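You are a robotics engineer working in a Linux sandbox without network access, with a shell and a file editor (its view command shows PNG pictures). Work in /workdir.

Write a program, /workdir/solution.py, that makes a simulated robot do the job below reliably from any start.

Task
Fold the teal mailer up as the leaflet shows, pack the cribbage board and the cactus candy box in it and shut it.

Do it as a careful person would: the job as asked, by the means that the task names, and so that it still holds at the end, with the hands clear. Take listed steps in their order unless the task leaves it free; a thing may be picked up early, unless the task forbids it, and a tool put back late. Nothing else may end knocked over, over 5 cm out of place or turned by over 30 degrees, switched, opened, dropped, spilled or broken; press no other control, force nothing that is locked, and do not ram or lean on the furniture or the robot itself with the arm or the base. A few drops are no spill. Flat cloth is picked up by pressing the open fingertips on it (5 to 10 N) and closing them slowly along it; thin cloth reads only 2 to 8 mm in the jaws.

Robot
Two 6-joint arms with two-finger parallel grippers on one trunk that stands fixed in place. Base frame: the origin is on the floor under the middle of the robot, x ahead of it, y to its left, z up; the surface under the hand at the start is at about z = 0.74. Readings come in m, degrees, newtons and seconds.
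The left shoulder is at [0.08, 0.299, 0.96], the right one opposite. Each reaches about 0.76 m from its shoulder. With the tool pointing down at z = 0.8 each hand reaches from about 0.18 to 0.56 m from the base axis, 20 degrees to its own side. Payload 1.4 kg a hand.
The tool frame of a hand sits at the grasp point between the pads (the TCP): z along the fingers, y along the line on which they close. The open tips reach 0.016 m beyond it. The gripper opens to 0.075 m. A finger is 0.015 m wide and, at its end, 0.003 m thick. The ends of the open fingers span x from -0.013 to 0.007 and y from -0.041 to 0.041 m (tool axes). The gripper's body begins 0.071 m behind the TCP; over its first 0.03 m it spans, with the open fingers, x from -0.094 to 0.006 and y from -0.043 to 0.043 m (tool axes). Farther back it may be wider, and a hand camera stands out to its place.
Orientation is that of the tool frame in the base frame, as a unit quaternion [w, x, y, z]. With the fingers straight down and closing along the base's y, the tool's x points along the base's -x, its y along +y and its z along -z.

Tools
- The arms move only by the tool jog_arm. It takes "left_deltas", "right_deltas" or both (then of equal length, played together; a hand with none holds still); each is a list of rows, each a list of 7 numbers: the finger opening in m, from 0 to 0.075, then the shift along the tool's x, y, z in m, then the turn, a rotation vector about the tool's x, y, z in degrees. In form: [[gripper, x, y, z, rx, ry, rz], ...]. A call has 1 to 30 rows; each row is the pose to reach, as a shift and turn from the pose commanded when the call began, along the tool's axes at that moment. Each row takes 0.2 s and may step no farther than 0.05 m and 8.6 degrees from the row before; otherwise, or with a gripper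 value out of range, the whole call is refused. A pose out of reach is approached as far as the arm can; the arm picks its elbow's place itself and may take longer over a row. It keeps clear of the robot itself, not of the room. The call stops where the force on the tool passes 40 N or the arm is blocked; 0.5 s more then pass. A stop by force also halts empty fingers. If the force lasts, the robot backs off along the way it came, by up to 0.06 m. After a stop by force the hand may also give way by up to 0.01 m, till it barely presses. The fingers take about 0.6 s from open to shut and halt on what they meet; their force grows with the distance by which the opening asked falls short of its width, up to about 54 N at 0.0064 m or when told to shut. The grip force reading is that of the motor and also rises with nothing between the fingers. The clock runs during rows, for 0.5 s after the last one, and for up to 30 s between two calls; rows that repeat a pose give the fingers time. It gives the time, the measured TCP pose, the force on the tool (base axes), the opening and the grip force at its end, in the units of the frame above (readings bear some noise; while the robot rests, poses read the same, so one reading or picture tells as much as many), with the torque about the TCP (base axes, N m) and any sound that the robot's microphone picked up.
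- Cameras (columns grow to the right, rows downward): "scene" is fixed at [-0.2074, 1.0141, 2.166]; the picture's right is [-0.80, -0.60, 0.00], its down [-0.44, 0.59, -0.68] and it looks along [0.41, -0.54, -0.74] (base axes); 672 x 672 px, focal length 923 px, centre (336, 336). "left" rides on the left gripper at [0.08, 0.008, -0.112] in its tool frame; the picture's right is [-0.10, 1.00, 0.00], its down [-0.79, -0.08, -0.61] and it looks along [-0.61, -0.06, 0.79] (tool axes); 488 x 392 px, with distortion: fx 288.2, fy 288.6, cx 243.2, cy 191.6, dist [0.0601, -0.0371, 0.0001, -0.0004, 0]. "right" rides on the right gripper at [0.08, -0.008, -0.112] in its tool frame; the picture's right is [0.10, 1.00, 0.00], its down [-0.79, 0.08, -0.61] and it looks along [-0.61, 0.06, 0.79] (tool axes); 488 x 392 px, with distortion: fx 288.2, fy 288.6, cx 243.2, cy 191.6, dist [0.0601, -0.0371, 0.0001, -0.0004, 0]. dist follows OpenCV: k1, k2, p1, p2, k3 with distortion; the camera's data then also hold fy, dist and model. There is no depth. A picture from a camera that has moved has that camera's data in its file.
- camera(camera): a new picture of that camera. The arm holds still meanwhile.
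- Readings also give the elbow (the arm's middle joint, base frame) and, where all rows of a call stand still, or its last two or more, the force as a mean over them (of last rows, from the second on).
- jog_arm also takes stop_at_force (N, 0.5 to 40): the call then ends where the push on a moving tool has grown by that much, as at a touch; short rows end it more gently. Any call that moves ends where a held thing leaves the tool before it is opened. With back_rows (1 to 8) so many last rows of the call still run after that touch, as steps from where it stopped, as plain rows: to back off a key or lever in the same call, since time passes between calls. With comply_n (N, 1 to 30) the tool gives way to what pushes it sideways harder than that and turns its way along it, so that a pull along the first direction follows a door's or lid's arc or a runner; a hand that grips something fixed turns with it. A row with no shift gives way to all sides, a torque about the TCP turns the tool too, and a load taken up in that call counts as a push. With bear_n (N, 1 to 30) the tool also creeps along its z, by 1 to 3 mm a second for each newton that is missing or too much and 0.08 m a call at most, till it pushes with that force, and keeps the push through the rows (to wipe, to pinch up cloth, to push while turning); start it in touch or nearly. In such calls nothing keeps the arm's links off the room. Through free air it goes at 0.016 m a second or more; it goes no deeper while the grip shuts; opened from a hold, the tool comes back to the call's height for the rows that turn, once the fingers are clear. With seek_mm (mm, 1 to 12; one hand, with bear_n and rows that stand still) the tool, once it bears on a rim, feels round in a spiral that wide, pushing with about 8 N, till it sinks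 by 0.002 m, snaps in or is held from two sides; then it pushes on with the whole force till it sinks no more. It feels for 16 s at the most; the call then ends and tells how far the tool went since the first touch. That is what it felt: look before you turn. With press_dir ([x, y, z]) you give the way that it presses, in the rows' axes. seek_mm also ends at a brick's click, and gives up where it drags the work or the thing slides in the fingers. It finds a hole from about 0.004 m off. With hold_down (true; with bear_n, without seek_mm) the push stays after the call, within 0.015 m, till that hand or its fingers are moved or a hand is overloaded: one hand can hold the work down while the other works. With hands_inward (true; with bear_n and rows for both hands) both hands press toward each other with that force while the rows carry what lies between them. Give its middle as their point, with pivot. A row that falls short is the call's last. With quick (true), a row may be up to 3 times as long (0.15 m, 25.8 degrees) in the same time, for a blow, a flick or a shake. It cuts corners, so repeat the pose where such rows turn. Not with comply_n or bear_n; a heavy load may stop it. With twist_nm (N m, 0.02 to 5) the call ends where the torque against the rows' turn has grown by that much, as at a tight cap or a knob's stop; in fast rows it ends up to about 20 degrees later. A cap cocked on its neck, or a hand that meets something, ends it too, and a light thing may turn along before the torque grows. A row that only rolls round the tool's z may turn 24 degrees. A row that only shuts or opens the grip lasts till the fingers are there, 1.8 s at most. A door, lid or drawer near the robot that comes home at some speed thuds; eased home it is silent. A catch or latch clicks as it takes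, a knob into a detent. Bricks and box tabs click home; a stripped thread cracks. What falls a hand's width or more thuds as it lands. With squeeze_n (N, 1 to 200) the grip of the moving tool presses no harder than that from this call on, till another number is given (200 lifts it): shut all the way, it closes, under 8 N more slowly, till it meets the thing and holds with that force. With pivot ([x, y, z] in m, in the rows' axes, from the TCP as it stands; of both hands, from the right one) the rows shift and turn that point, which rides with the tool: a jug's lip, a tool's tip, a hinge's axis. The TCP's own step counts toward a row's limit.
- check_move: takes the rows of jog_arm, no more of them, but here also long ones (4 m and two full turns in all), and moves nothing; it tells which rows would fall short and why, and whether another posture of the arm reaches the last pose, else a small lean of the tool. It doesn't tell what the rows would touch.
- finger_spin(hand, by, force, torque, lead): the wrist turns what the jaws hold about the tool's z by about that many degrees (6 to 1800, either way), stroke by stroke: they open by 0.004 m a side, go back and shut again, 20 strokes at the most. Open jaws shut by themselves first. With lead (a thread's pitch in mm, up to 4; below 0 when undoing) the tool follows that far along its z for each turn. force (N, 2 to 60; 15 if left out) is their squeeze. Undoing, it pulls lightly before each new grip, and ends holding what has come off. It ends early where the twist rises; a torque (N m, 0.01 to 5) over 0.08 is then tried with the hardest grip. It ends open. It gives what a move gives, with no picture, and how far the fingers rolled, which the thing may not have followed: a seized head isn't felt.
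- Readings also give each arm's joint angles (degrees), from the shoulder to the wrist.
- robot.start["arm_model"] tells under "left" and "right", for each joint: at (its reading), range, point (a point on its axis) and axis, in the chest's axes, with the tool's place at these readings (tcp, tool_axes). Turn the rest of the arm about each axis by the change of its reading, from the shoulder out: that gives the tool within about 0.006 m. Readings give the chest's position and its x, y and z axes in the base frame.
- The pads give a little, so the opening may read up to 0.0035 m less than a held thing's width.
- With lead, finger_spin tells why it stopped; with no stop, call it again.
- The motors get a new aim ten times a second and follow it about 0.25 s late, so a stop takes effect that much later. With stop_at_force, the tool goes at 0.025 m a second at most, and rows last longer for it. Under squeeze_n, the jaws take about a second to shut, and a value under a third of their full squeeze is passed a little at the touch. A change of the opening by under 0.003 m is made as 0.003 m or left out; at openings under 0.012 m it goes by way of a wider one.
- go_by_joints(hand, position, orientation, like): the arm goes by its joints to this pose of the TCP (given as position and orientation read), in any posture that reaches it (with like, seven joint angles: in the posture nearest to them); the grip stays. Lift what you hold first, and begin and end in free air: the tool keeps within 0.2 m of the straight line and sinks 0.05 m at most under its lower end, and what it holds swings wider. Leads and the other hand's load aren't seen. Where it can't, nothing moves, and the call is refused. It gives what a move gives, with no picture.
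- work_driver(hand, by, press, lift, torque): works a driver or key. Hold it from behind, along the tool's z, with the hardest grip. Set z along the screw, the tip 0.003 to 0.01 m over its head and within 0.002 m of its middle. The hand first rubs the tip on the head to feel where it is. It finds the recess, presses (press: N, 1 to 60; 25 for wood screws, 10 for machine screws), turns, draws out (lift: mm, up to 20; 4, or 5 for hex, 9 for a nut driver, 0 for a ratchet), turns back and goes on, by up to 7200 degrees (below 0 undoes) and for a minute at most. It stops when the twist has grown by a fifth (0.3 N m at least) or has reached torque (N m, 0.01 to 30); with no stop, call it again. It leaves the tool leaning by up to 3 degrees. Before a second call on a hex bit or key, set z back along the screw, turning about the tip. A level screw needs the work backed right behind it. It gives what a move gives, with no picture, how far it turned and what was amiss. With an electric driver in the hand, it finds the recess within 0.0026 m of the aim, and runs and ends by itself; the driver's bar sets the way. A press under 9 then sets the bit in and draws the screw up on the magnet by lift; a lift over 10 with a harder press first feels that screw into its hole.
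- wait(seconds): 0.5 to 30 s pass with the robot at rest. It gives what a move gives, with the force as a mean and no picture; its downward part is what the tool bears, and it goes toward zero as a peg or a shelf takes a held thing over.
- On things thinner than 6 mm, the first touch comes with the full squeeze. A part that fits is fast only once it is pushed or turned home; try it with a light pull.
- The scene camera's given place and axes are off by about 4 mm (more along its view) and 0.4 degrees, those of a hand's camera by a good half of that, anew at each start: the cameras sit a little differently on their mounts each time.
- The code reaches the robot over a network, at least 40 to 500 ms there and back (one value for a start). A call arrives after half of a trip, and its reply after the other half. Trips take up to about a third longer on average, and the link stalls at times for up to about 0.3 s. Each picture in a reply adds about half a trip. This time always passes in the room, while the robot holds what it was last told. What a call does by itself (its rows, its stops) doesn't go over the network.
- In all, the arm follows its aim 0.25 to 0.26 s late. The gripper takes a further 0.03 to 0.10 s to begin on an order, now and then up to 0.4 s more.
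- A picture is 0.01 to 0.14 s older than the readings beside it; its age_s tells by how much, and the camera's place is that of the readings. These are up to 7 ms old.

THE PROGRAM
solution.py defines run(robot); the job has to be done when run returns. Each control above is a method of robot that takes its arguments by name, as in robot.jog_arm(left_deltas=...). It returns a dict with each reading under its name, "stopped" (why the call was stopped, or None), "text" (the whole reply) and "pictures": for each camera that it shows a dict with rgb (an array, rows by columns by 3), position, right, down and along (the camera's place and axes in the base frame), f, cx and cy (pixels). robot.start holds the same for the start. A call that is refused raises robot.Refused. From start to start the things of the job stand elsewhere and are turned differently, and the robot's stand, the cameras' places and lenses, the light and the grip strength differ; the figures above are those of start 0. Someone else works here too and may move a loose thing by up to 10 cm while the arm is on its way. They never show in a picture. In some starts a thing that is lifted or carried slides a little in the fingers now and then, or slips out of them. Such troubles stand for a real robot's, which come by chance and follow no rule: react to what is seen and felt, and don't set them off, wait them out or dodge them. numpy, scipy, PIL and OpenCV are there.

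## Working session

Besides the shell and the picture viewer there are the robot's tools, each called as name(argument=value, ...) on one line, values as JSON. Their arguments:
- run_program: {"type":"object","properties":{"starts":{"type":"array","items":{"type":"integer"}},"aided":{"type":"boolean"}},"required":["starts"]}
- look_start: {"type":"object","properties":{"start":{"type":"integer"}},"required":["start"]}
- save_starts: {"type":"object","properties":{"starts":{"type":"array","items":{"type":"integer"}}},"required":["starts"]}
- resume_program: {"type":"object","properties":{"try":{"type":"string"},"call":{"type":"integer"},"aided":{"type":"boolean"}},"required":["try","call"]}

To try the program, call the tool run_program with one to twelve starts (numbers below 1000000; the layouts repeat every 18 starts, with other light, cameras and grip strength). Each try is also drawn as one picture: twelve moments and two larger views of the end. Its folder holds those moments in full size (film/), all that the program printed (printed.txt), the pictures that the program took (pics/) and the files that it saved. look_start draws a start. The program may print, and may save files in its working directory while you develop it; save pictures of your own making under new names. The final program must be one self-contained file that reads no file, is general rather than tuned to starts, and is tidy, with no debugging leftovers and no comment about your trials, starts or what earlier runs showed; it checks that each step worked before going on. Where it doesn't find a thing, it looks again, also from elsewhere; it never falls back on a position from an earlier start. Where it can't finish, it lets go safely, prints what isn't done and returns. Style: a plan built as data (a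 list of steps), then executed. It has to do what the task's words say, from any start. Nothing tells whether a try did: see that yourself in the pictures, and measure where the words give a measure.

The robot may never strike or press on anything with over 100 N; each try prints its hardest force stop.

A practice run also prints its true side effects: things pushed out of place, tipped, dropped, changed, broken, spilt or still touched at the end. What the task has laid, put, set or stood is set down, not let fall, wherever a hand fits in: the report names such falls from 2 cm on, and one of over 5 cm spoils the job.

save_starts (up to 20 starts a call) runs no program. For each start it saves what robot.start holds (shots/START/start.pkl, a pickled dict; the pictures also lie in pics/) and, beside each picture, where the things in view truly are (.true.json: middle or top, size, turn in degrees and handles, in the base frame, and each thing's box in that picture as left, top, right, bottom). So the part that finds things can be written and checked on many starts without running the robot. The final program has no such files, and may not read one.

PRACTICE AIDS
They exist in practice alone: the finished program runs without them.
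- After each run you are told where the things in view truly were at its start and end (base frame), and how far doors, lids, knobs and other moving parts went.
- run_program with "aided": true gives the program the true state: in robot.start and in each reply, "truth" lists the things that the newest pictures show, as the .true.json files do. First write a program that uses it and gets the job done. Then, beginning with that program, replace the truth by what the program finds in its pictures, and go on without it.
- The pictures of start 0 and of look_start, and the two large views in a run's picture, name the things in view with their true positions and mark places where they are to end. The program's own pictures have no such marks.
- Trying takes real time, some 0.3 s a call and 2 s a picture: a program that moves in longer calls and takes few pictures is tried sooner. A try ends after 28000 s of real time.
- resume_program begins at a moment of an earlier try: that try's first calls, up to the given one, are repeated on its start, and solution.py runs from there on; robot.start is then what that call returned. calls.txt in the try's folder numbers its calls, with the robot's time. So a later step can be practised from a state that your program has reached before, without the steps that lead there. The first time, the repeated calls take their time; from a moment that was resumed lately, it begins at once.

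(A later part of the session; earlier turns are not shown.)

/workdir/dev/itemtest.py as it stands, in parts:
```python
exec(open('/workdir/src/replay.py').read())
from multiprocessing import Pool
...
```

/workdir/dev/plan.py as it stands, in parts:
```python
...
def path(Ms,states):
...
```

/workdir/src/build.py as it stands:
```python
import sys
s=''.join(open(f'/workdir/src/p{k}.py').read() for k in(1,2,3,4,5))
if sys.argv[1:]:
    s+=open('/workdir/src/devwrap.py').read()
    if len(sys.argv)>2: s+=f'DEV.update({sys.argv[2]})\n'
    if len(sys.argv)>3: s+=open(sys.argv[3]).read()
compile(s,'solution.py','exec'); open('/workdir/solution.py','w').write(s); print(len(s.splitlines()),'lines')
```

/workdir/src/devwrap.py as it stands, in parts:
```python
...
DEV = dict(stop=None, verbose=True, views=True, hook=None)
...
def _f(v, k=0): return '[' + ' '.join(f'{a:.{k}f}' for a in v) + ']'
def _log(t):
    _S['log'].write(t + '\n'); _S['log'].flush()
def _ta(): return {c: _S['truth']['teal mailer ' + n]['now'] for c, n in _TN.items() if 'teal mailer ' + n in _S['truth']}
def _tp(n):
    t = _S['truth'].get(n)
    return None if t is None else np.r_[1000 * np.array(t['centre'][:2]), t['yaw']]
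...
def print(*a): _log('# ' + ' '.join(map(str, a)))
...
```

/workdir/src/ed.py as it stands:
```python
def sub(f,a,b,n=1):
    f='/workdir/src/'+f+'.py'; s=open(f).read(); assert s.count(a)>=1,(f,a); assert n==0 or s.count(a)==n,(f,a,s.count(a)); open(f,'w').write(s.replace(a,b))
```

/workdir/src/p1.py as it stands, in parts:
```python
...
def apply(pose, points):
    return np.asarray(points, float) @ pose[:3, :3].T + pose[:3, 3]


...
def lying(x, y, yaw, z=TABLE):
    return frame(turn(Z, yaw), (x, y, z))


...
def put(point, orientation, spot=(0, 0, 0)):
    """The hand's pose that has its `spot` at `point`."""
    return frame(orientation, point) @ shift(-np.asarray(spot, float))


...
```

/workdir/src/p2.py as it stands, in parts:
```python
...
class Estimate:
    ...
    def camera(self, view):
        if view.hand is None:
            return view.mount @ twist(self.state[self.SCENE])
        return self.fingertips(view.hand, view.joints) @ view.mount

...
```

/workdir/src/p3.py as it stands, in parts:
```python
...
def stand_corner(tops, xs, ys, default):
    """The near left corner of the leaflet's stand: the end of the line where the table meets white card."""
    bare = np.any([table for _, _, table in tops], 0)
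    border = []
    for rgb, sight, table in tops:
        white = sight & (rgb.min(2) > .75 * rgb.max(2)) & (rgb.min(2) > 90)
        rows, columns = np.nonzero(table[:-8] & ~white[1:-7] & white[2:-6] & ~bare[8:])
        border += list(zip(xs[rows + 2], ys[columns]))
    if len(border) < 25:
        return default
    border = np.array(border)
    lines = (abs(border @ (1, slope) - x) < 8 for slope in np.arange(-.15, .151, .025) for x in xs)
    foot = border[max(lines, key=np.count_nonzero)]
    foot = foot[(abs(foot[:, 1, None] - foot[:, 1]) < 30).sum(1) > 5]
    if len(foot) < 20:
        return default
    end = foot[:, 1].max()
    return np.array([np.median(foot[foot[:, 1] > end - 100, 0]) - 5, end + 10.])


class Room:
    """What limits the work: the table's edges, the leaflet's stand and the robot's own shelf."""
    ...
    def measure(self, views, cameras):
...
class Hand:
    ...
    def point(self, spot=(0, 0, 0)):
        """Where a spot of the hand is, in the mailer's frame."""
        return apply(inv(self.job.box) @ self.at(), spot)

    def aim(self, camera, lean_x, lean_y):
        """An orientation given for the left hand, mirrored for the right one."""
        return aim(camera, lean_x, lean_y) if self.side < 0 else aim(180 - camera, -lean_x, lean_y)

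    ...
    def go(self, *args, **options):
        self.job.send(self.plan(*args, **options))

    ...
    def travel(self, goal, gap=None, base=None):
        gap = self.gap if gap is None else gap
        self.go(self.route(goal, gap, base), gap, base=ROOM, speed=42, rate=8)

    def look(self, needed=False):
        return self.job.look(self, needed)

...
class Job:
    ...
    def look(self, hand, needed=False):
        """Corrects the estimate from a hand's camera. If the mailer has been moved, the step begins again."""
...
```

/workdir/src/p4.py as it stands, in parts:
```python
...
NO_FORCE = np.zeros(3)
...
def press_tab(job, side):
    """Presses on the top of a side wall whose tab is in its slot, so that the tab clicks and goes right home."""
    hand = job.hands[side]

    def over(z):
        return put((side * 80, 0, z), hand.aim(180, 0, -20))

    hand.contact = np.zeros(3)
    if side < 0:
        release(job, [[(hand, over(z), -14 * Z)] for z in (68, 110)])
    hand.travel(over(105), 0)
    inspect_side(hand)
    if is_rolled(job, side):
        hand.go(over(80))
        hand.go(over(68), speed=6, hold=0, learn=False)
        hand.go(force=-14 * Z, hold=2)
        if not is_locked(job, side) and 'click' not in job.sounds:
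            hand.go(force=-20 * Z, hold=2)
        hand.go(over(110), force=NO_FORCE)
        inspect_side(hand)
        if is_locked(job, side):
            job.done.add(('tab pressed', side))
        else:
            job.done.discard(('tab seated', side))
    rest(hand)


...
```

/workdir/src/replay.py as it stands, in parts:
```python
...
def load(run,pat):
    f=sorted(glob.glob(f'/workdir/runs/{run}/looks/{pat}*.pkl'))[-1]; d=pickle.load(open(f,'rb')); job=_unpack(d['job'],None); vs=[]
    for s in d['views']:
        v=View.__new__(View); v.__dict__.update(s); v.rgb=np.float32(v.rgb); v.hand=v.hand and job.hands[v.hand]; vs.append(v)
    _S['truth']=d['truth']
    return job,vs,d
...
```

View /workdir/pics/m.png

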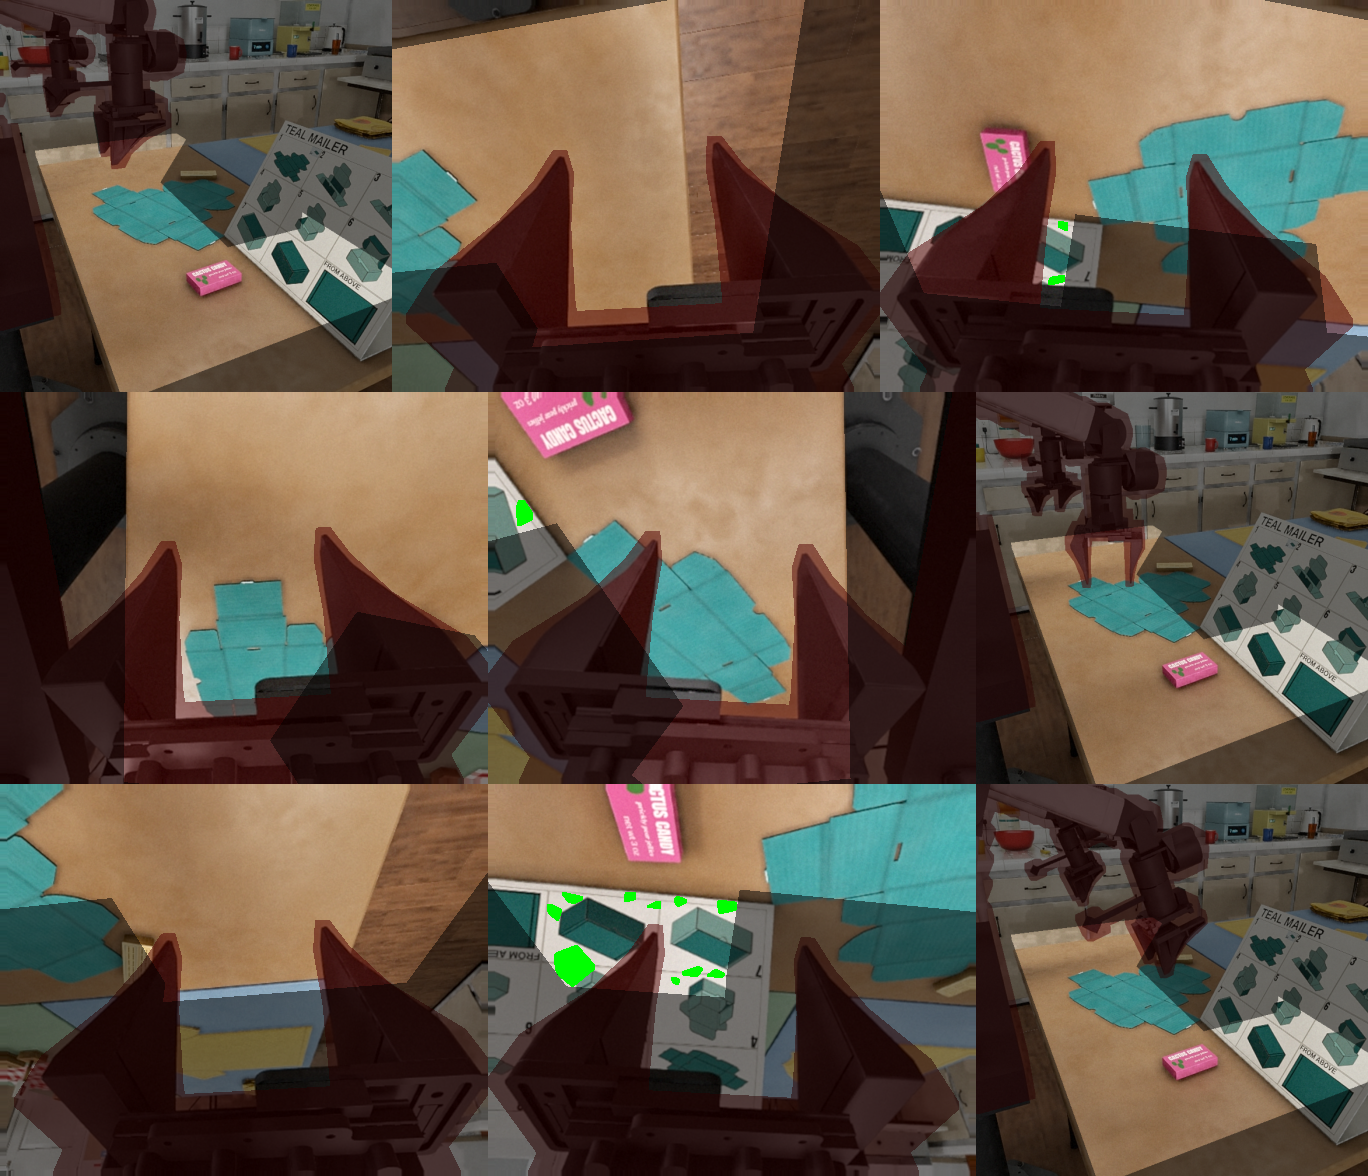

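```bash
cd /workdir && cat > dev/roomtest.py <<'E'
exec(open('/workdir/src/replay.py').read())
from multiprocessing import Pool
def one(f):
    run=f.split('/')[-3]; job,views,d=load(run,os.path.basename(f)[:-4]); job.room=Room()
    job.room.measure(views,[job.estimate.camera(v) for v in views]); t=_tp('mailer leaflet')
    if t is None: return run[4:],len(views),None
    c=apply(lying(t[0],t[1],t[2]+90),(-100,215,0))[:2]
    return run[4:],len(views),tuple((job.room.stand-c).round().astype(int).tolist())
fs=sorted(glob.glob('/workdir/runs/11[0156]_*/looks/017_itemr.pkl'))
with Pool(2) as p: print(*[f'{a[5:]}/{b}:{c}'.replace(' ','') for a,b,c in p.map(one,fs)])
E
python3 dev/roomtest.py
python3 - <<'E'
exec(open('/workdir/src/ed.py').read())
sub('p3','''white[2:-6] & ~bare[8:])''','''white[2:-6] & white[3:-5] & ~bare[8:])''')
sub('p3','''    foot = foot[(abs(foot[:, 1, None] - foot[:, 1]) < 30).sum(1) > 5]
''','''    foot = foot[(abs(foot[:, 1, None] - foot[:, 1]) < 30).sum(1) > 5]
    foot = foot[foot[:, 1].argsort()]
    foot = max(np.split(foot, np.flatnonzero(np.diff(foot[:, 1]) > 120) + 1), key=len)
''')
E
python3 dev/roomtest.py
for s in 28 31 37; do echo "## $s"; grep -E "^ +[0-9]+ [a-z_]+:.* rt=|click|^== (press|fold the lid)" runs/116_start$s/log.txt | sed -E 's/:[0-9]+ \|/ |/; s/\| box.*//; s/ (lfe|lbe|rfe|rbe|lo|ro)=[0-9]+//g' | awk '$1>500 || $1=="==" || $1=="!"' | cut -c1-120 | tail -9; done
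```

```text
10/4:(3,6) 4/4:(14,27) 6/4:(7,33) 7/4:(8,0) 8/4:(4,8) 9/4:(2,2) 10/4:(3,6) 11/4:(6,20) 12/4:(11,14) 13/4:(-2,-12) 14/4:(2,13) 15/4:(1,12) 16/4:(-3,27) 17/4:(8,20) 18/4:(6,-65) 19/4:(11,23) 20/4:(6,5) 21/4:(7,10) 23/4:(14,20) 27/4:(-3,-3) 29/4:(6,20) 30/4:(6,29) 22/9:(14,7) 24/9:(7,12) 25/9:(3,4) 26/9:(-1,2) 28/9:(13,6) 31/9:(-7,-27) 37/9:(11,18) 45/9:(-18,377)
10/4:(3,6) 4/4:(14,27) 6/4:(7,33) 7/4:(8,0) 8/4:(4,8) 9/4:(2,2) 10/4:(3,6) 11/4:(6,20) 12/4:(11,14) 13/4:(-2,-12) 14/4:(2,8) 15/4:(1,12) 16/4:(-3,27) 17/4:(8,20) 18/4:(6,-65) 19/4:(11,23) 20/4:(6,5) 21/4:(7,10) 23/4:(14,20) 27/4:(-3,-3) 29/4:(6,20) 30/4:(6,29) 22/9:(14,7) 24/9:(7,12) 25/9:(3,4) 26/9:(-1,2) 28/9:(13,6) 31/9:(-7,-27) 37/9:(11,18) 45/9:(-3,-3)
## 28
  512 rock_side |r[83 -2 19] e[-1 1 7] F[2 -2 8] g9.2/7 rt=74 ri=106
== press the right tab home | call 521 t=537 real=455 cpu=68 chk=48 
    ! {'heard': 'click'}
  532 press_tab |r[80 -3 64] e[-0 -3 -4] F[-2 -1 14] rt=82 ri=98
    ! {'stopped': 'stopped in row 3 (left hand): the held thing left the tool; the commanded pose is now the measured on
== press the left tab home | call 678 t=697 real=652 cpu=88 chk=72 
== fold the lid's left wing in | call 799 t=805 real=731 cpu=100 chk=81 
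== fold the lid's left wing in | call 829 t=829 real=757 cpu=107 chk=84 
== fold the lid's right wing in | call 864 t=880 real=807 cpu=116 chk=92 
## 31
  761 rock_side |r[84 -1 21] e[-0 2 1] F[-0 0 1] g12.2/4 rt=69 ri=107
  767 rock_side |r[85 -2 19] e[0 1 7] F[4 -2 6] g9.5/6 rt=75 ri=106
== press the right tab home | call 776 t=857 real=652 cpu=74 chk=89 
    ! {'heard': 'click'}
  787 press_tab |r[80 -3 65] e[0 -3 -3] F[-0 -1 12] rt=83 ri=96
    ! {'stopped': 'stopped in row 7 (left hand): the held thing left the tool; the commanded pose is now the measured on
== press the left tab home | call 931 t=1041 real=857 cpu=93 chk=119 
== fold the lid's left wing in | call 1023 t=1141 real=922 cpu=101 chk=128 
== fold the lid's right wing in | call 1058 t=1191 real=977 cpu=108 chk=136 
## 37
  507 rock_side |r[81 -1 22] e[-3 2 2] F[0 1 1] g12.6/5 rt=70 ri=106
  513 rock_side |r[82 -1 16] e[-3 2 4] F[1 -1 3] g9.5/2 rt=78 ri=102
== press the right tab home | call 522 t=608 real=478 cpu=63 chk=63 
    ! {'heard': 'click'}
  533 press_tab |r[79 -1 65] e[-1 -1 -3] F[-2 -0 14] rt=84 ri=95
    ! {'stopped': 'stopped in row 5 (left hand): the held thing left the tool; the commanded pose is now the measured on
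== press the left tab home | call 663 t=777 real=665 cpu=81 chk=90 
== fold the lid's left wing in | call 753 t=876 real=729 cpu=88 chk=100 
== fold the lid's right wing in | call 788 t=928 real=789 cpu=96 chk=110 
```

```bash
cd /workdir && cat > src/h_press.py <<'E'
def _hook(job):
    hand, side = job.right, 1
    def rep(tag):
        t = _ta(); _log(f"   >> {tag} {_f(hand.point())} outer {t['right outer']:.1f} top {t['right top']:.1f} inner {t['right inner']:.1f}")
    def over(z, x=80, y=0): return put((side * x, y, z), hand.aim(180, 0, -20))
    hand.contact = np.zeros(3)
    hand.travel(over(105), 0); hand.look(); rep('above')
    hand.go(over(80)); hand.go(over(68), speed=6, hold=0, learn=False)
    for f in (8, 14, 20, 26):
        hand.go(force=-f * Z, hold=2); rep(f'{f}')
    hand.go(over(110), force=NO_FORCE); rep('up')
DEV['hook'] = _hook
E
python3 src/build.py dev "halt=8" src/h_press.py; W=170 ./lg 116_start28 521 540 | head -12;  W=170 ./lg 116_start28 799 816 | grep -v "^ *#" | tail -6
```

```text
2468 lines
521 rest |r[367 -45 192] e[-1 1 1] F[0 0 -2] g26.2/0 
== press the right tab home | call 521 t=537 real=455 cpu=68 chk=48 | box[359 54 -94] err[3 3 0] fr=81 ba=85 li=3(-0) lbe=-1(5) rfe=92(89) rbe=88 ro=88 rt=75 ri=105 rw=3(
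523 press_tab |r[81 -1 103] e[1 -1 -1] F[0 0 0] 
526 LOOK rls 331/385 l[0 0 0] r[-2 0 0] box[359 54 -94] err[3 3 0] fr=82 ba=86 lbe=-1(5) rfe=92(89) rbe=88 rt=75 ri=105
  inspect ro90>90 rt75>75 ri105>105 331/385 | ro52>73 rt50>48 ri62>60 293/360 | ro20>20 rt3>3 ri3>3 244/459
528 press_tab |r[80 -1 79] e[0 -1 -1] F[0 -1 2] 
530 press_tab |r[81 -1 69] e[1 -1 1] F[0 0 2] 
  ! {'heard': 'click'}
532 press_tab |r[80 -3 64] e[0 -3 -4] F[-2 -1 14] rt=82 ri=98
534 press_tab |r[81 -1 109] e[1 -1 -1] F[0 0 0] 
535 LOOK r 109/125 r[0 0 0] box[359 54 -94] err[3 3 0] fr=88(82) ba=86 lbe=-1(5) rt=88(82) ri=91(97)
537 rest |r[368 -45 190] e[0 -1 -1] F[-1 1 1] fr=88
812 carry |r[-32 -80 0] e[0 2 0] F[2 -1 1] g2.7/51 M[321 73 -114 0] 
813 LOOK r 54/69 r[-4 -1 -1] box[324 75 -114] err[3 2 0] fr=89 ba=88 lt=87(91) li=91(88) rt=88(82) ri=91(97)
  CHECK right hand would fall short: row 1, 2 (row 1: the arm would meet the robot's body; short by 0.012 m and 2.0 degrees; no clear posture reaches the last pose from h
814 station |r[35 -51 41] e[0 0 0] F[2 0 1] g2.7/51 
TROUBLE the arm would meet the robot's body
816 clear_hands |l[-202 -125 194] e[0 0 1] F[1 1 -1] g51.3/0 
```

resume_program(try="116_start28", call=706, aided=true)

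```text
start 28: the program ran to its end; ended at 743 s after 17 calls; force stops 1, the hardest at 40 N; side effects: none; picture: runs/117_start28/film.png
truly, at the start (base frame, m): teal mailer middle [0.47, 0.033, 0.741], turned 47.0 degrees; cribbage board middle [0.316, 0.357, 0.748], turned -155.0 degrees; teal mailer inside top [0.467, 0.036, 0.743], turned 47.0 degrees; cactus candy box middle [0.323, -0.207, 0.749], turned 82.0 degrees; teal mailer left inner wall middle [0.342, -0.105, 0.741], turned to -0.0 degrees (shut 90.0, open 0.0); teal mailer left wall top middle [0.365, -0.08, 0.741], turned to -0.0 degrees (shut 90.0, open 0.0); teal mailer left back ear middle [0.337, 0.01, 0.741], turned to 0.0 degrees (shut 90.0, open 0.0); teal mailer left outer wall middle [0.388, -0.055, 0.741], turned to -0.0 degrees (shut 90.0, open 0.0); teal mailer left lid wing middle [0.281, 0.071, 0.741], turned to 0.0 degrees (shut 90.0, open 0.0); teal mailer left front ear middle [0.457, -0.101, 0.741], turned to -0.0 degrees (shut 90.0, open 0.0); teal mailer back wall middle [0.408, 0.09, 0.741], turned to -0.0 degrees (shut 90.0, open 0.0); teal mailer lid middle [0.349, 0.145, 0.741], turned to -0.0 degrees (shut 90.0, open 0.0); teal mailer front wall middle [0.53, -0.023, 0.741], turned to 0.0 degrees (shut 90.0, open 0.0); teal mailer tuck flap middle [0.291, 0.198, 0.741], turned to -0.0 degrees (shut 90.0, open 0.0); teal mailer right back ear middle [0.482, 0.168, 0.741], turned to 0.0 degrees (shut 90.0, open 0.0); teal mailer right lid wing middle [0.417, 0.218, 0.741], turned to 0.0 degrees (shut 90.0, open 0.0)
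truly, at the end (base frame, m): teal mailer middle [0.325, 0.027, 0.742], turned -90.0 degrees; cribbage board middle [0.325, 0.408, 0.748], turned 180.0 degrees; teal mailer inside top [0.329, 0.027, 0.743], turned -90.0 degrees; cactus candy box middle [0.302, -0.412, 0.749], turned 30.0 degrees; teal mailer right lid wing middle [0.378, -0.073, 0.854], turned to -0.3 degrees (shut 90.0, open 0.0); teal mailer right wall top middle [0.325, -0.059, 0.804], turned to 94.9 degrees (shut 90.0, open 0.0); teal mailer lid middle [0.378, 0.027, 0.854], turned to -0.0 degrees (shut 90.0, open 0.0); teal mailer right inner wall middle [0.325, -0.055, 0.773], turned to 84.4 degrees (shut 90.0, open 0.0); teal mailer right outer wall middle [0.325, -0.062, 0.773], turned to 89.6 degrees (shut 90.0, open 0.0); teal mailer right back ear middle [0.354, -0.058, 0.772], turned to 89.4 degrees (shut 90.0, open 0.0); teal mailer right front ear middle [0.297, -0.059, 0.771], turned to 89.5 degrees (shut 90.0, open 0.0); teal mailer tuck flap middle [0.378, 0.027, 0.932], turned to 0.1 degrees (shut 90.0, open 0.0); teal mailer back wall middle [0.377, 0.027, 0.773], turned to 89.5 degrees (shut 90.0, open 0.0); teal mailer front wall middle [0.274, 0.026, 0.773], turned to 90.3 degrees (shut 90.0, open 0.0); teal mailer left wall top middle [0.325, 0.112, 0.804], turned to 91.6 degrees (shut 90.0, open 0.0); teal mailer left inner wall middle [0.325, 0.108, 0.774], turned to 87.8 degrees (shut 90.0, open 0.0)
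truly, parts that move: teal mailer left inner wall turns from 90 (shut) to 0 (open) degrees: -0 at the start, -0.1 to 111.2 on the way, 87.8 at the end; teal mailer left wall top turns from 90 (shut) to 0 (open) degrees: -0 at the start, -0.1 to 99.4 on the way, 91.6 at the end; teal mailer left back ear turns from 90 (shut) to 0 (open) degrees: 0 at the start, -6.4 to 152.7 on the way, 89.4 at the end; teal mailer left outer wall turns from 90 (shut) to 0 (open) degrees: -0 at the start, -0 to 90.4 on the way, 89.6 at the end; teal mailer left lid wing turns from 90 (shut) to 0 (open) degrees: 0 at the start, -0.1 to 1.4 on the way, 0.7 at the end; teal mailer left front ear turns from 90 (shut) to 0 (open) degrees: -0 at the start, -3.4 to 158.1 on the way, 89.4 at the end; teal mailer back wall turns from 90 (shut) to 0 (open) degrees: -0 at the start, -0.1 to 139.4 on the way, 89.5 at the end; teal mailer lid turns from 90 (shut) to 0 (open) degrees: -0 at the start, -0.5 to 3.6 on the way, -0 at the end
box[347 32 -88] err[22 5 2] fr=89 ba=88 li=2 lfe=90 lbe=90 lo=89 lt=88(92) li=91(88) rfe=90 rbe=90 ro=89 rt=87(95) ri=91(84)
```

```bash
cd /workdir && grep -E ">>|!|_hook" runs/117_start28/log.txt | cut -c1-130; echo; for s in 22 24 25 26 31 37; do grep -A9 "^== press the" runs/116_start$s/log.txt runs/115_start$((s-1))/log.txt 2>/dev/null | grep -E "F\[[-0-9]+ [-0-9]+ (1[0-9]|2[0-9])\]" | sed -E 's/.*start([0-9]+).*press_tab:[0-9]+ /\1 /'; done | cut -c1-90
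```

```text
  708 _hook:2463 |r[80 0 103] e[0 0 -2] F[-0 -0 1] M[342 31 -87 0] fr=90 ba=89 lfe=89 lbe=89 lo=90 lt=92 li=88 rfe=90 rbe=90 ro=90
   >> above [80 1 103] outer 89.6 top 81.6 inner 97.7
  711 _hook:2464 |r[80 -1 79] e[0 -0 -1] F[-0 1 0] 
  713 _hook:2464 |r[80 -0 68] e[0 -0 -0] F[0 -0 0] 
  715 _hook:2466 |r[79 -2 65] e[-1 -2 -3] F[-1 1 8] 
   >> 8 [79 -2 65] outer 89.6 top 82.3 inner 97.0
  717 _hook:2466 |r[79 -4 63] e[-1 -4 -5] F[-1 -1 13] rt=89 ri=91
   >> 14 [79 -4 63] outer 89.6 top 88.6 inner 90.7
  719 _hook:2466 |r[81 -5 61] e[1 -5 -7] F[-1 1 18] rt=93 ri=87
   >> 20 [81 -5 61] outer 89.6 top 92.6 inner 86.8
  721 _hook:2466 |r[88 -7 58] e[8 -7 -10] F[-0 1 23] M[342 30 -87 7] rt=95 ri=84
   >> 26 [88 -7 58] outer 89.6 top 95.3 inner 84.0
  723 _hook:2467 |r[81 -2 109] e[1 -2 -1] F[-1 0 -1] M[325 27 -90 0] 
   >> up [81 -2 109] outer 89.6 top 94.9 inner 84.4

22 |r[81 -1 65] e[1 -1 -3] F[-0 -0 15] rt=90 ri=89
21 |r[80 -2 65] e[-0 -2 -3] F[-0 0 16] fr=88 rt=93 ri=86
24 |r[80 -2 63] e[0 -2 -5] F[0 -1 13] fr=88 rt=91 ri=88
23 |r[80 -2 65] e[-0 -2 -3] F[-0 -1 16] fr=88 rt=95 ri=85
25 |r[82 -1 66] e[2 -1 -2] F[-0 -1 16] rt=91 ri=88
26 |r[78 -4 64] e[-2 -4 -4] F[-2 -0 15] fr=88 rt=91 ri=88
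31 |r[80 -3 65] e[0 -3 -3] F[-0 -1 12] rt=83 ri=96
30 |r[80 -3 67] e[0 -3 -1] F[-1 -1 15] 
30 |r[80 -3 65] e[0 -3 -3] F[-0 -0 21] 
30 |r[79 -3 64] e[-1 -3 -4] F[-1 -1 14] fr=88 rt=90 ri=89
37 |r[79 -1 65] e[-1 -1 -3] F[-2 -0 14] rt=84 ri=95
```

```bash
cd /workdir && python3 - <<'E'
exec(open('/workdir/src/ed.py').read())
sub('p4','''[[(hand, over(z), -14 * Z)]''','''[[(hand, over(z), -16 * Z)]''')
sub('p4','''hand.go(force=-14 * Z, hold=2)''','''hand.go(force=-16 * Z, hold=3)''')
E
grep -E "^== (lift|slide|raise the f)" runs/116_start31/log.txt | cut -c1-150 | sed -E 's/real.*chk=[0-9]+//'; W=150 ./lg 116_start31 160 183 | grep -v inspect
```

```text
== slide the blank into place | call 61 t=70  | box[420 -80 -61] err[-6 -1 0] 
== slide the blank into place | call 84 t=95  | box[389 20 -63] err[-7 -0 0] 
== lift the front wall | call 103 t=111  | box[376 63 -64] err[-8 1 -0] 
== lift the front wall | call 138 t=144  | box[383 66 -64] err[-7 1 1] fr=6
== lift the front wall | call 160 t=164  | box[386 67 -64] err[-6 0 1] fr=6
== lift the front wall | call 182 t=185  | box[388 69 -65] err[-7 0 0] fr=7
== lift the front wall | call 204 t=207  | box[391 72 -65] err[-7 1 0] fr=7
== lift the front wall | call 226 t=228  | box[393 73 -65] err[-7 1 0] fr=8
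== lift the front wall | call 248 t=249  | box[395 75 -65] err[-7 1 0] fr=8
== lift the front wall | call 270 t=269  | box[398 77 -65] err[-7 1 0] fr=8
== lift the front wall | call 292 t=290  | box[401 79 -65] err[-7 1 -0] fr=8
== lift the front wall | call 314 t=311  | box[403 81 -65] err[-8 1 1] fr=9
== lift the front wall | call 336 t=332  | box[406 83 -65] err[-7 2 1] fr=8
== lift the front wall | call 358 t=354  | box[410 85 -65] err[-7 1 1] fr=8
== lift the front wall | call 380 t=375  | box[413 87 -65] err[-8 2 1] fr=8
== slide the blank into place | call 402 t=396  | box[416 88 -65] err[-7 1 1] fr=10
== lift the front wall | call 423 t=417  | box[375 61 -64] err[-7 1 0] fr=10
== lift the front wall | call 453 t=447  | box[380 63 -64] err[-7 -1 0] fr=22
== lift the front wall | call 477 t=469  | box[383 65 -64] err[-7 -1 1] fr=30
== lift the front wall | call 499 t=491  | box[387 68 -64] err[-6 -0 1] fr=39
== raise the front wall | call 521 t=512  | box[386 68 -64] err[-6 0 1] fr=46
160 LOOK lr 247/261 l[1 -3 0] r[1 -3 0] box[386 67 -64] err[-6 0 1] fr=6
== lift the front wall | call 160 t=164 real=122 cpu=18 chk=15 | box[386 67 -64] err[-6 0 1] fr=6
162 stand_on_base |l[-24 -38 6] e[1 -1 -1] F[0 0 0] g75.1/0 
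164 stand_on_base |l[-29 -43 -2] e[-4 -6 -5] F[1 0 16] g75.1/0 
166 pinch_front_wall |l[-30 -40 -2] e[-5 -3 -5] F[1 -3 16] g74.8/0 
168 pinch_front_wall |l[-30 -39 -1] e[-5 -3 -4] F[1 -3 14] g70.7/12 
170 roll_up |l[-30 -42 -2] e[-5 -2 -5] F[1 -2 14] g66.0/2 M[394 68 -65 0] fr=17
172 roll_up |l[-30 -41 -3] e[-5 -1 -5] F[2 -3 13] g62.6/0 fr=6
174 roll_up |l[-30 -39 -5] e[-5 1 -6] F[1 -2 14] g58.5/0 
176 roll_up |l[-29 -42 0] e[-4 -4 -2] F[1 0 7] g59.2/0 
178 roll_up |l[-29 -48 2] e[-4 -5 -2] F[2 0 6] g74.8/0 
180 roll_up |l[-25 -42 11] e[0 0 0] F[2 -1 0] g75.1/0 
182 LOOK lr 249/262 l[1 -3 0] r[1 -3 0] box[388 69 -65] err[-7 0 0] fr=7
== lift the front wall | call 182 t=185 real=135 cpu=19 chk=17 | box[388 69 -65] err[-7 0 0] fr=7
```

```bash
cd /workdir; wc -l src/p*.py; grep -n "^def \|^class \|^    def " src/p4.py src/p5.py
```

```text
   306 src/p1.py
   337 src/p2.py
   587 src/p3.py
   953 src/p4.py
   111 src/p5.py
  2294 total
src/p4.py:9:def rest(hand):
src/p4.py:13:def outlooks(hand):
src/p4.py:19:def look_around(job, search, hands):
src/p4.py:31:def survey(job):
src/p4.py:36:    def search(views):
src/p4.py:50:def seek(job, item):
src/p4.py:64:def best_grasp(job, item, leans):
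src/p4.py:76:def approach(job, item, choose):
src/p4.py:88:def check_held(hand, item):
src/p4.py:97:def pick_up(job, item, choose):
src/p4.py:110:def set_down(hand, pose):
src/p4.py:121:def pull_in(job, item):
src/p4.py:123:    def choose():
src/p4.py:145:def parking_place(job, item, hand, grasp):
src/p4.py:151:    def crowding(place):
src/p4.py:158:    def cost(option):
src/p4.py:167:def is_aside(job, item):
src/p4.py:173:def put_aside(job, item):
src/p4.py:184:def pack(job, item):
src/p4.py:211:def blank_way(job, goal):
src/p4.py:216:    def way(via):
src/p4.py:220:    def cost(places):
src/p4.py:231:def sliding_lean(hand, points):
src/p4.py:237:def sliding_spots(job, way):
src/p4.py:256:def slide_blank(job):
src/p4.py:260:    def at(hand, place, height=0):
src/p4.py:264:    def pushes(hand):
src/p4.py:293:class Grip(namedtuple('Grip', 'crease x height lean camera')):
src/p4.py:296:    def at(self, angle):
src/p4.py:303:def wall_grip(side, x, height, lean):
src/p4.py:307:def ear_grip(side):
src/p4.py:311:def take_hold(hand, grip):
src/p4.py:314:    def angle():
src/p4.py:329:def bent(hand, angle):
src/p4.py:334:def carry(hand, place):
src/p4.py:348:def let_go(hand):
src/p4.py:360:def release(job, stages=(), usual=(350, 20, -90)):
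src/p4.py:370:def station(holder, grip, usual, keys, supports=()):
src/p4.py:381:def tilted(pose, degrees):
src/p4.py:387:def pushing(angles, name, x, y, orientation, force):
src/p4.py:393:def lifting(angles, name, edge, inward, reach, orientation, force):
src/p4.py:400:def follow(hand, keys, gap=None, **options):
src/p4.py:405:def outcomes(crease, expected, doubt, others):
src/p4.py:414:def heel(gap):
src/p4.py:419:def on_heel(y, roll, gap, height=CARD, lean=0):
src/p4.py:423:def pinch_place(job):
src/p4.py:428:def is_in_place(job):
src/p4.py:433:def roll_up(hand, y, rolls, gaps, lean):
src/p4.py:446:def stand_on_base(hand, behind, force):
src/p4.py:454:def over_front_wall(job):
src/p4.py:467:def pinch_flat_wall(hand):
src/p4.py:469:    def at_edge(y, z):
src/p4.py:485:def pinch_front_wall(job):
src/p4.py:500:def raise_front_wall(job):
src/p4.py:517:def overbend(hand, grip, usual, top, stages, supports=(), **options):
src/p4.py:533:def back_wall_keys():
src/p4.py:546:def beside_flap(x, z, y=228):
src/p4.py:550:def back_wall_stages(job):
src/p4.py:555:def set_front_wall(job):
src/p4.py:560:def raise_back_wall(job):
src/p4.py:592:def set_back_wall(job):
src/p4.py:598:def between(angle, angles, values):
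src/p4.py:602:def fold_in(hand, name, key, grip, usual, top, seconds):
src/p4.py:619:def holding(side):
src/p4.py:624:def fold_ear(job, side, wall):
src/p4.py:632:    def key(angle):
src/p4.py:640:def fold_wing(job, side):
src/p4.py:644:    def key(angle):
src/p4.py:655:def side_angles(hand, outer, top, inner):
src/p4.py:659:def side_states(hand):
src/p4.py:665:def expect_side(hand, *beliefs):
src/p4.py:670:def look_at_side(hand, *beliefs):
src/p4.py:676:def under_side(hand, x, z):
src/p4.py:680:def lifting_side(hand, outer, bow):
src/p4.py:686:def rolling_side(hand, angle, lean):
src/p4.py:693:def astride(hand, x, z, lean, gap):
src/p4.py:698:def raise_flat_side(hand):
src/p4.py:715:def raise_bent_side(hand):
src/p4.py:724:def hold_for_side(hand):
src/p4.py:733:def rock_side(hand):
src/p4.py:748:def roll_side(job, side):
src/p4.py:764:def seat_tab(job, side):
src/p4.py:775:def press_tab(job, side):
src/p4.py:779:    def over(z):
src/p4.py:802:def inspect_side(hand):
src/p4.py:815:def is_locked(job, side):
src/p4.py:819:def is_seated(job, side):
src/p4.py:823:def is_pressed(job, side):
src/p4.py:827:def is_rolled(job, side):
src/p4.py:834:def lid_frame(lid):
src/p4.py:838:def flap_point(lid, flap, *point):
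src/p4.py:842:def lid_aim(roll, lean):
src/p4.py:846:def bearing(force, slant):
src/p4.py:851:def on_flap(lid, flap, roll):
src/p4.py:855:def fork(lid, flap, roll, gap, off=0):
src/p4.py:860:def lid_stages(job):
src/p4.py:865:def crease_flap(job):
src/p4.py:883:    def far_finger(lid, flap, roll, off=0):
src/p4.py:900:def lid_under_finger(hand):
src/p4.py:906:def fold_flap_under(hand):
src/p4.py:924:def shut_lid(job):
src/p5.py:8:def stands(crease, angle, slack=0):
src/p5.py:10:    def test(job):
src/p5.py:18:def item_step(words, name, action, test):
src/p5.py:22:def side_step(words, side, action, test):
src/p5.py:26:def side_steps(side, name):
src/p5.py:27:    def ear(wall):
src/p5.py:57:def clear_hands(job):
src/p5.py:75:def recover(job):
src/p5.py:83:def work(job):
src/p5.py:99:def attempt(action, job):
src/p5.py:107:def run(robot):
```

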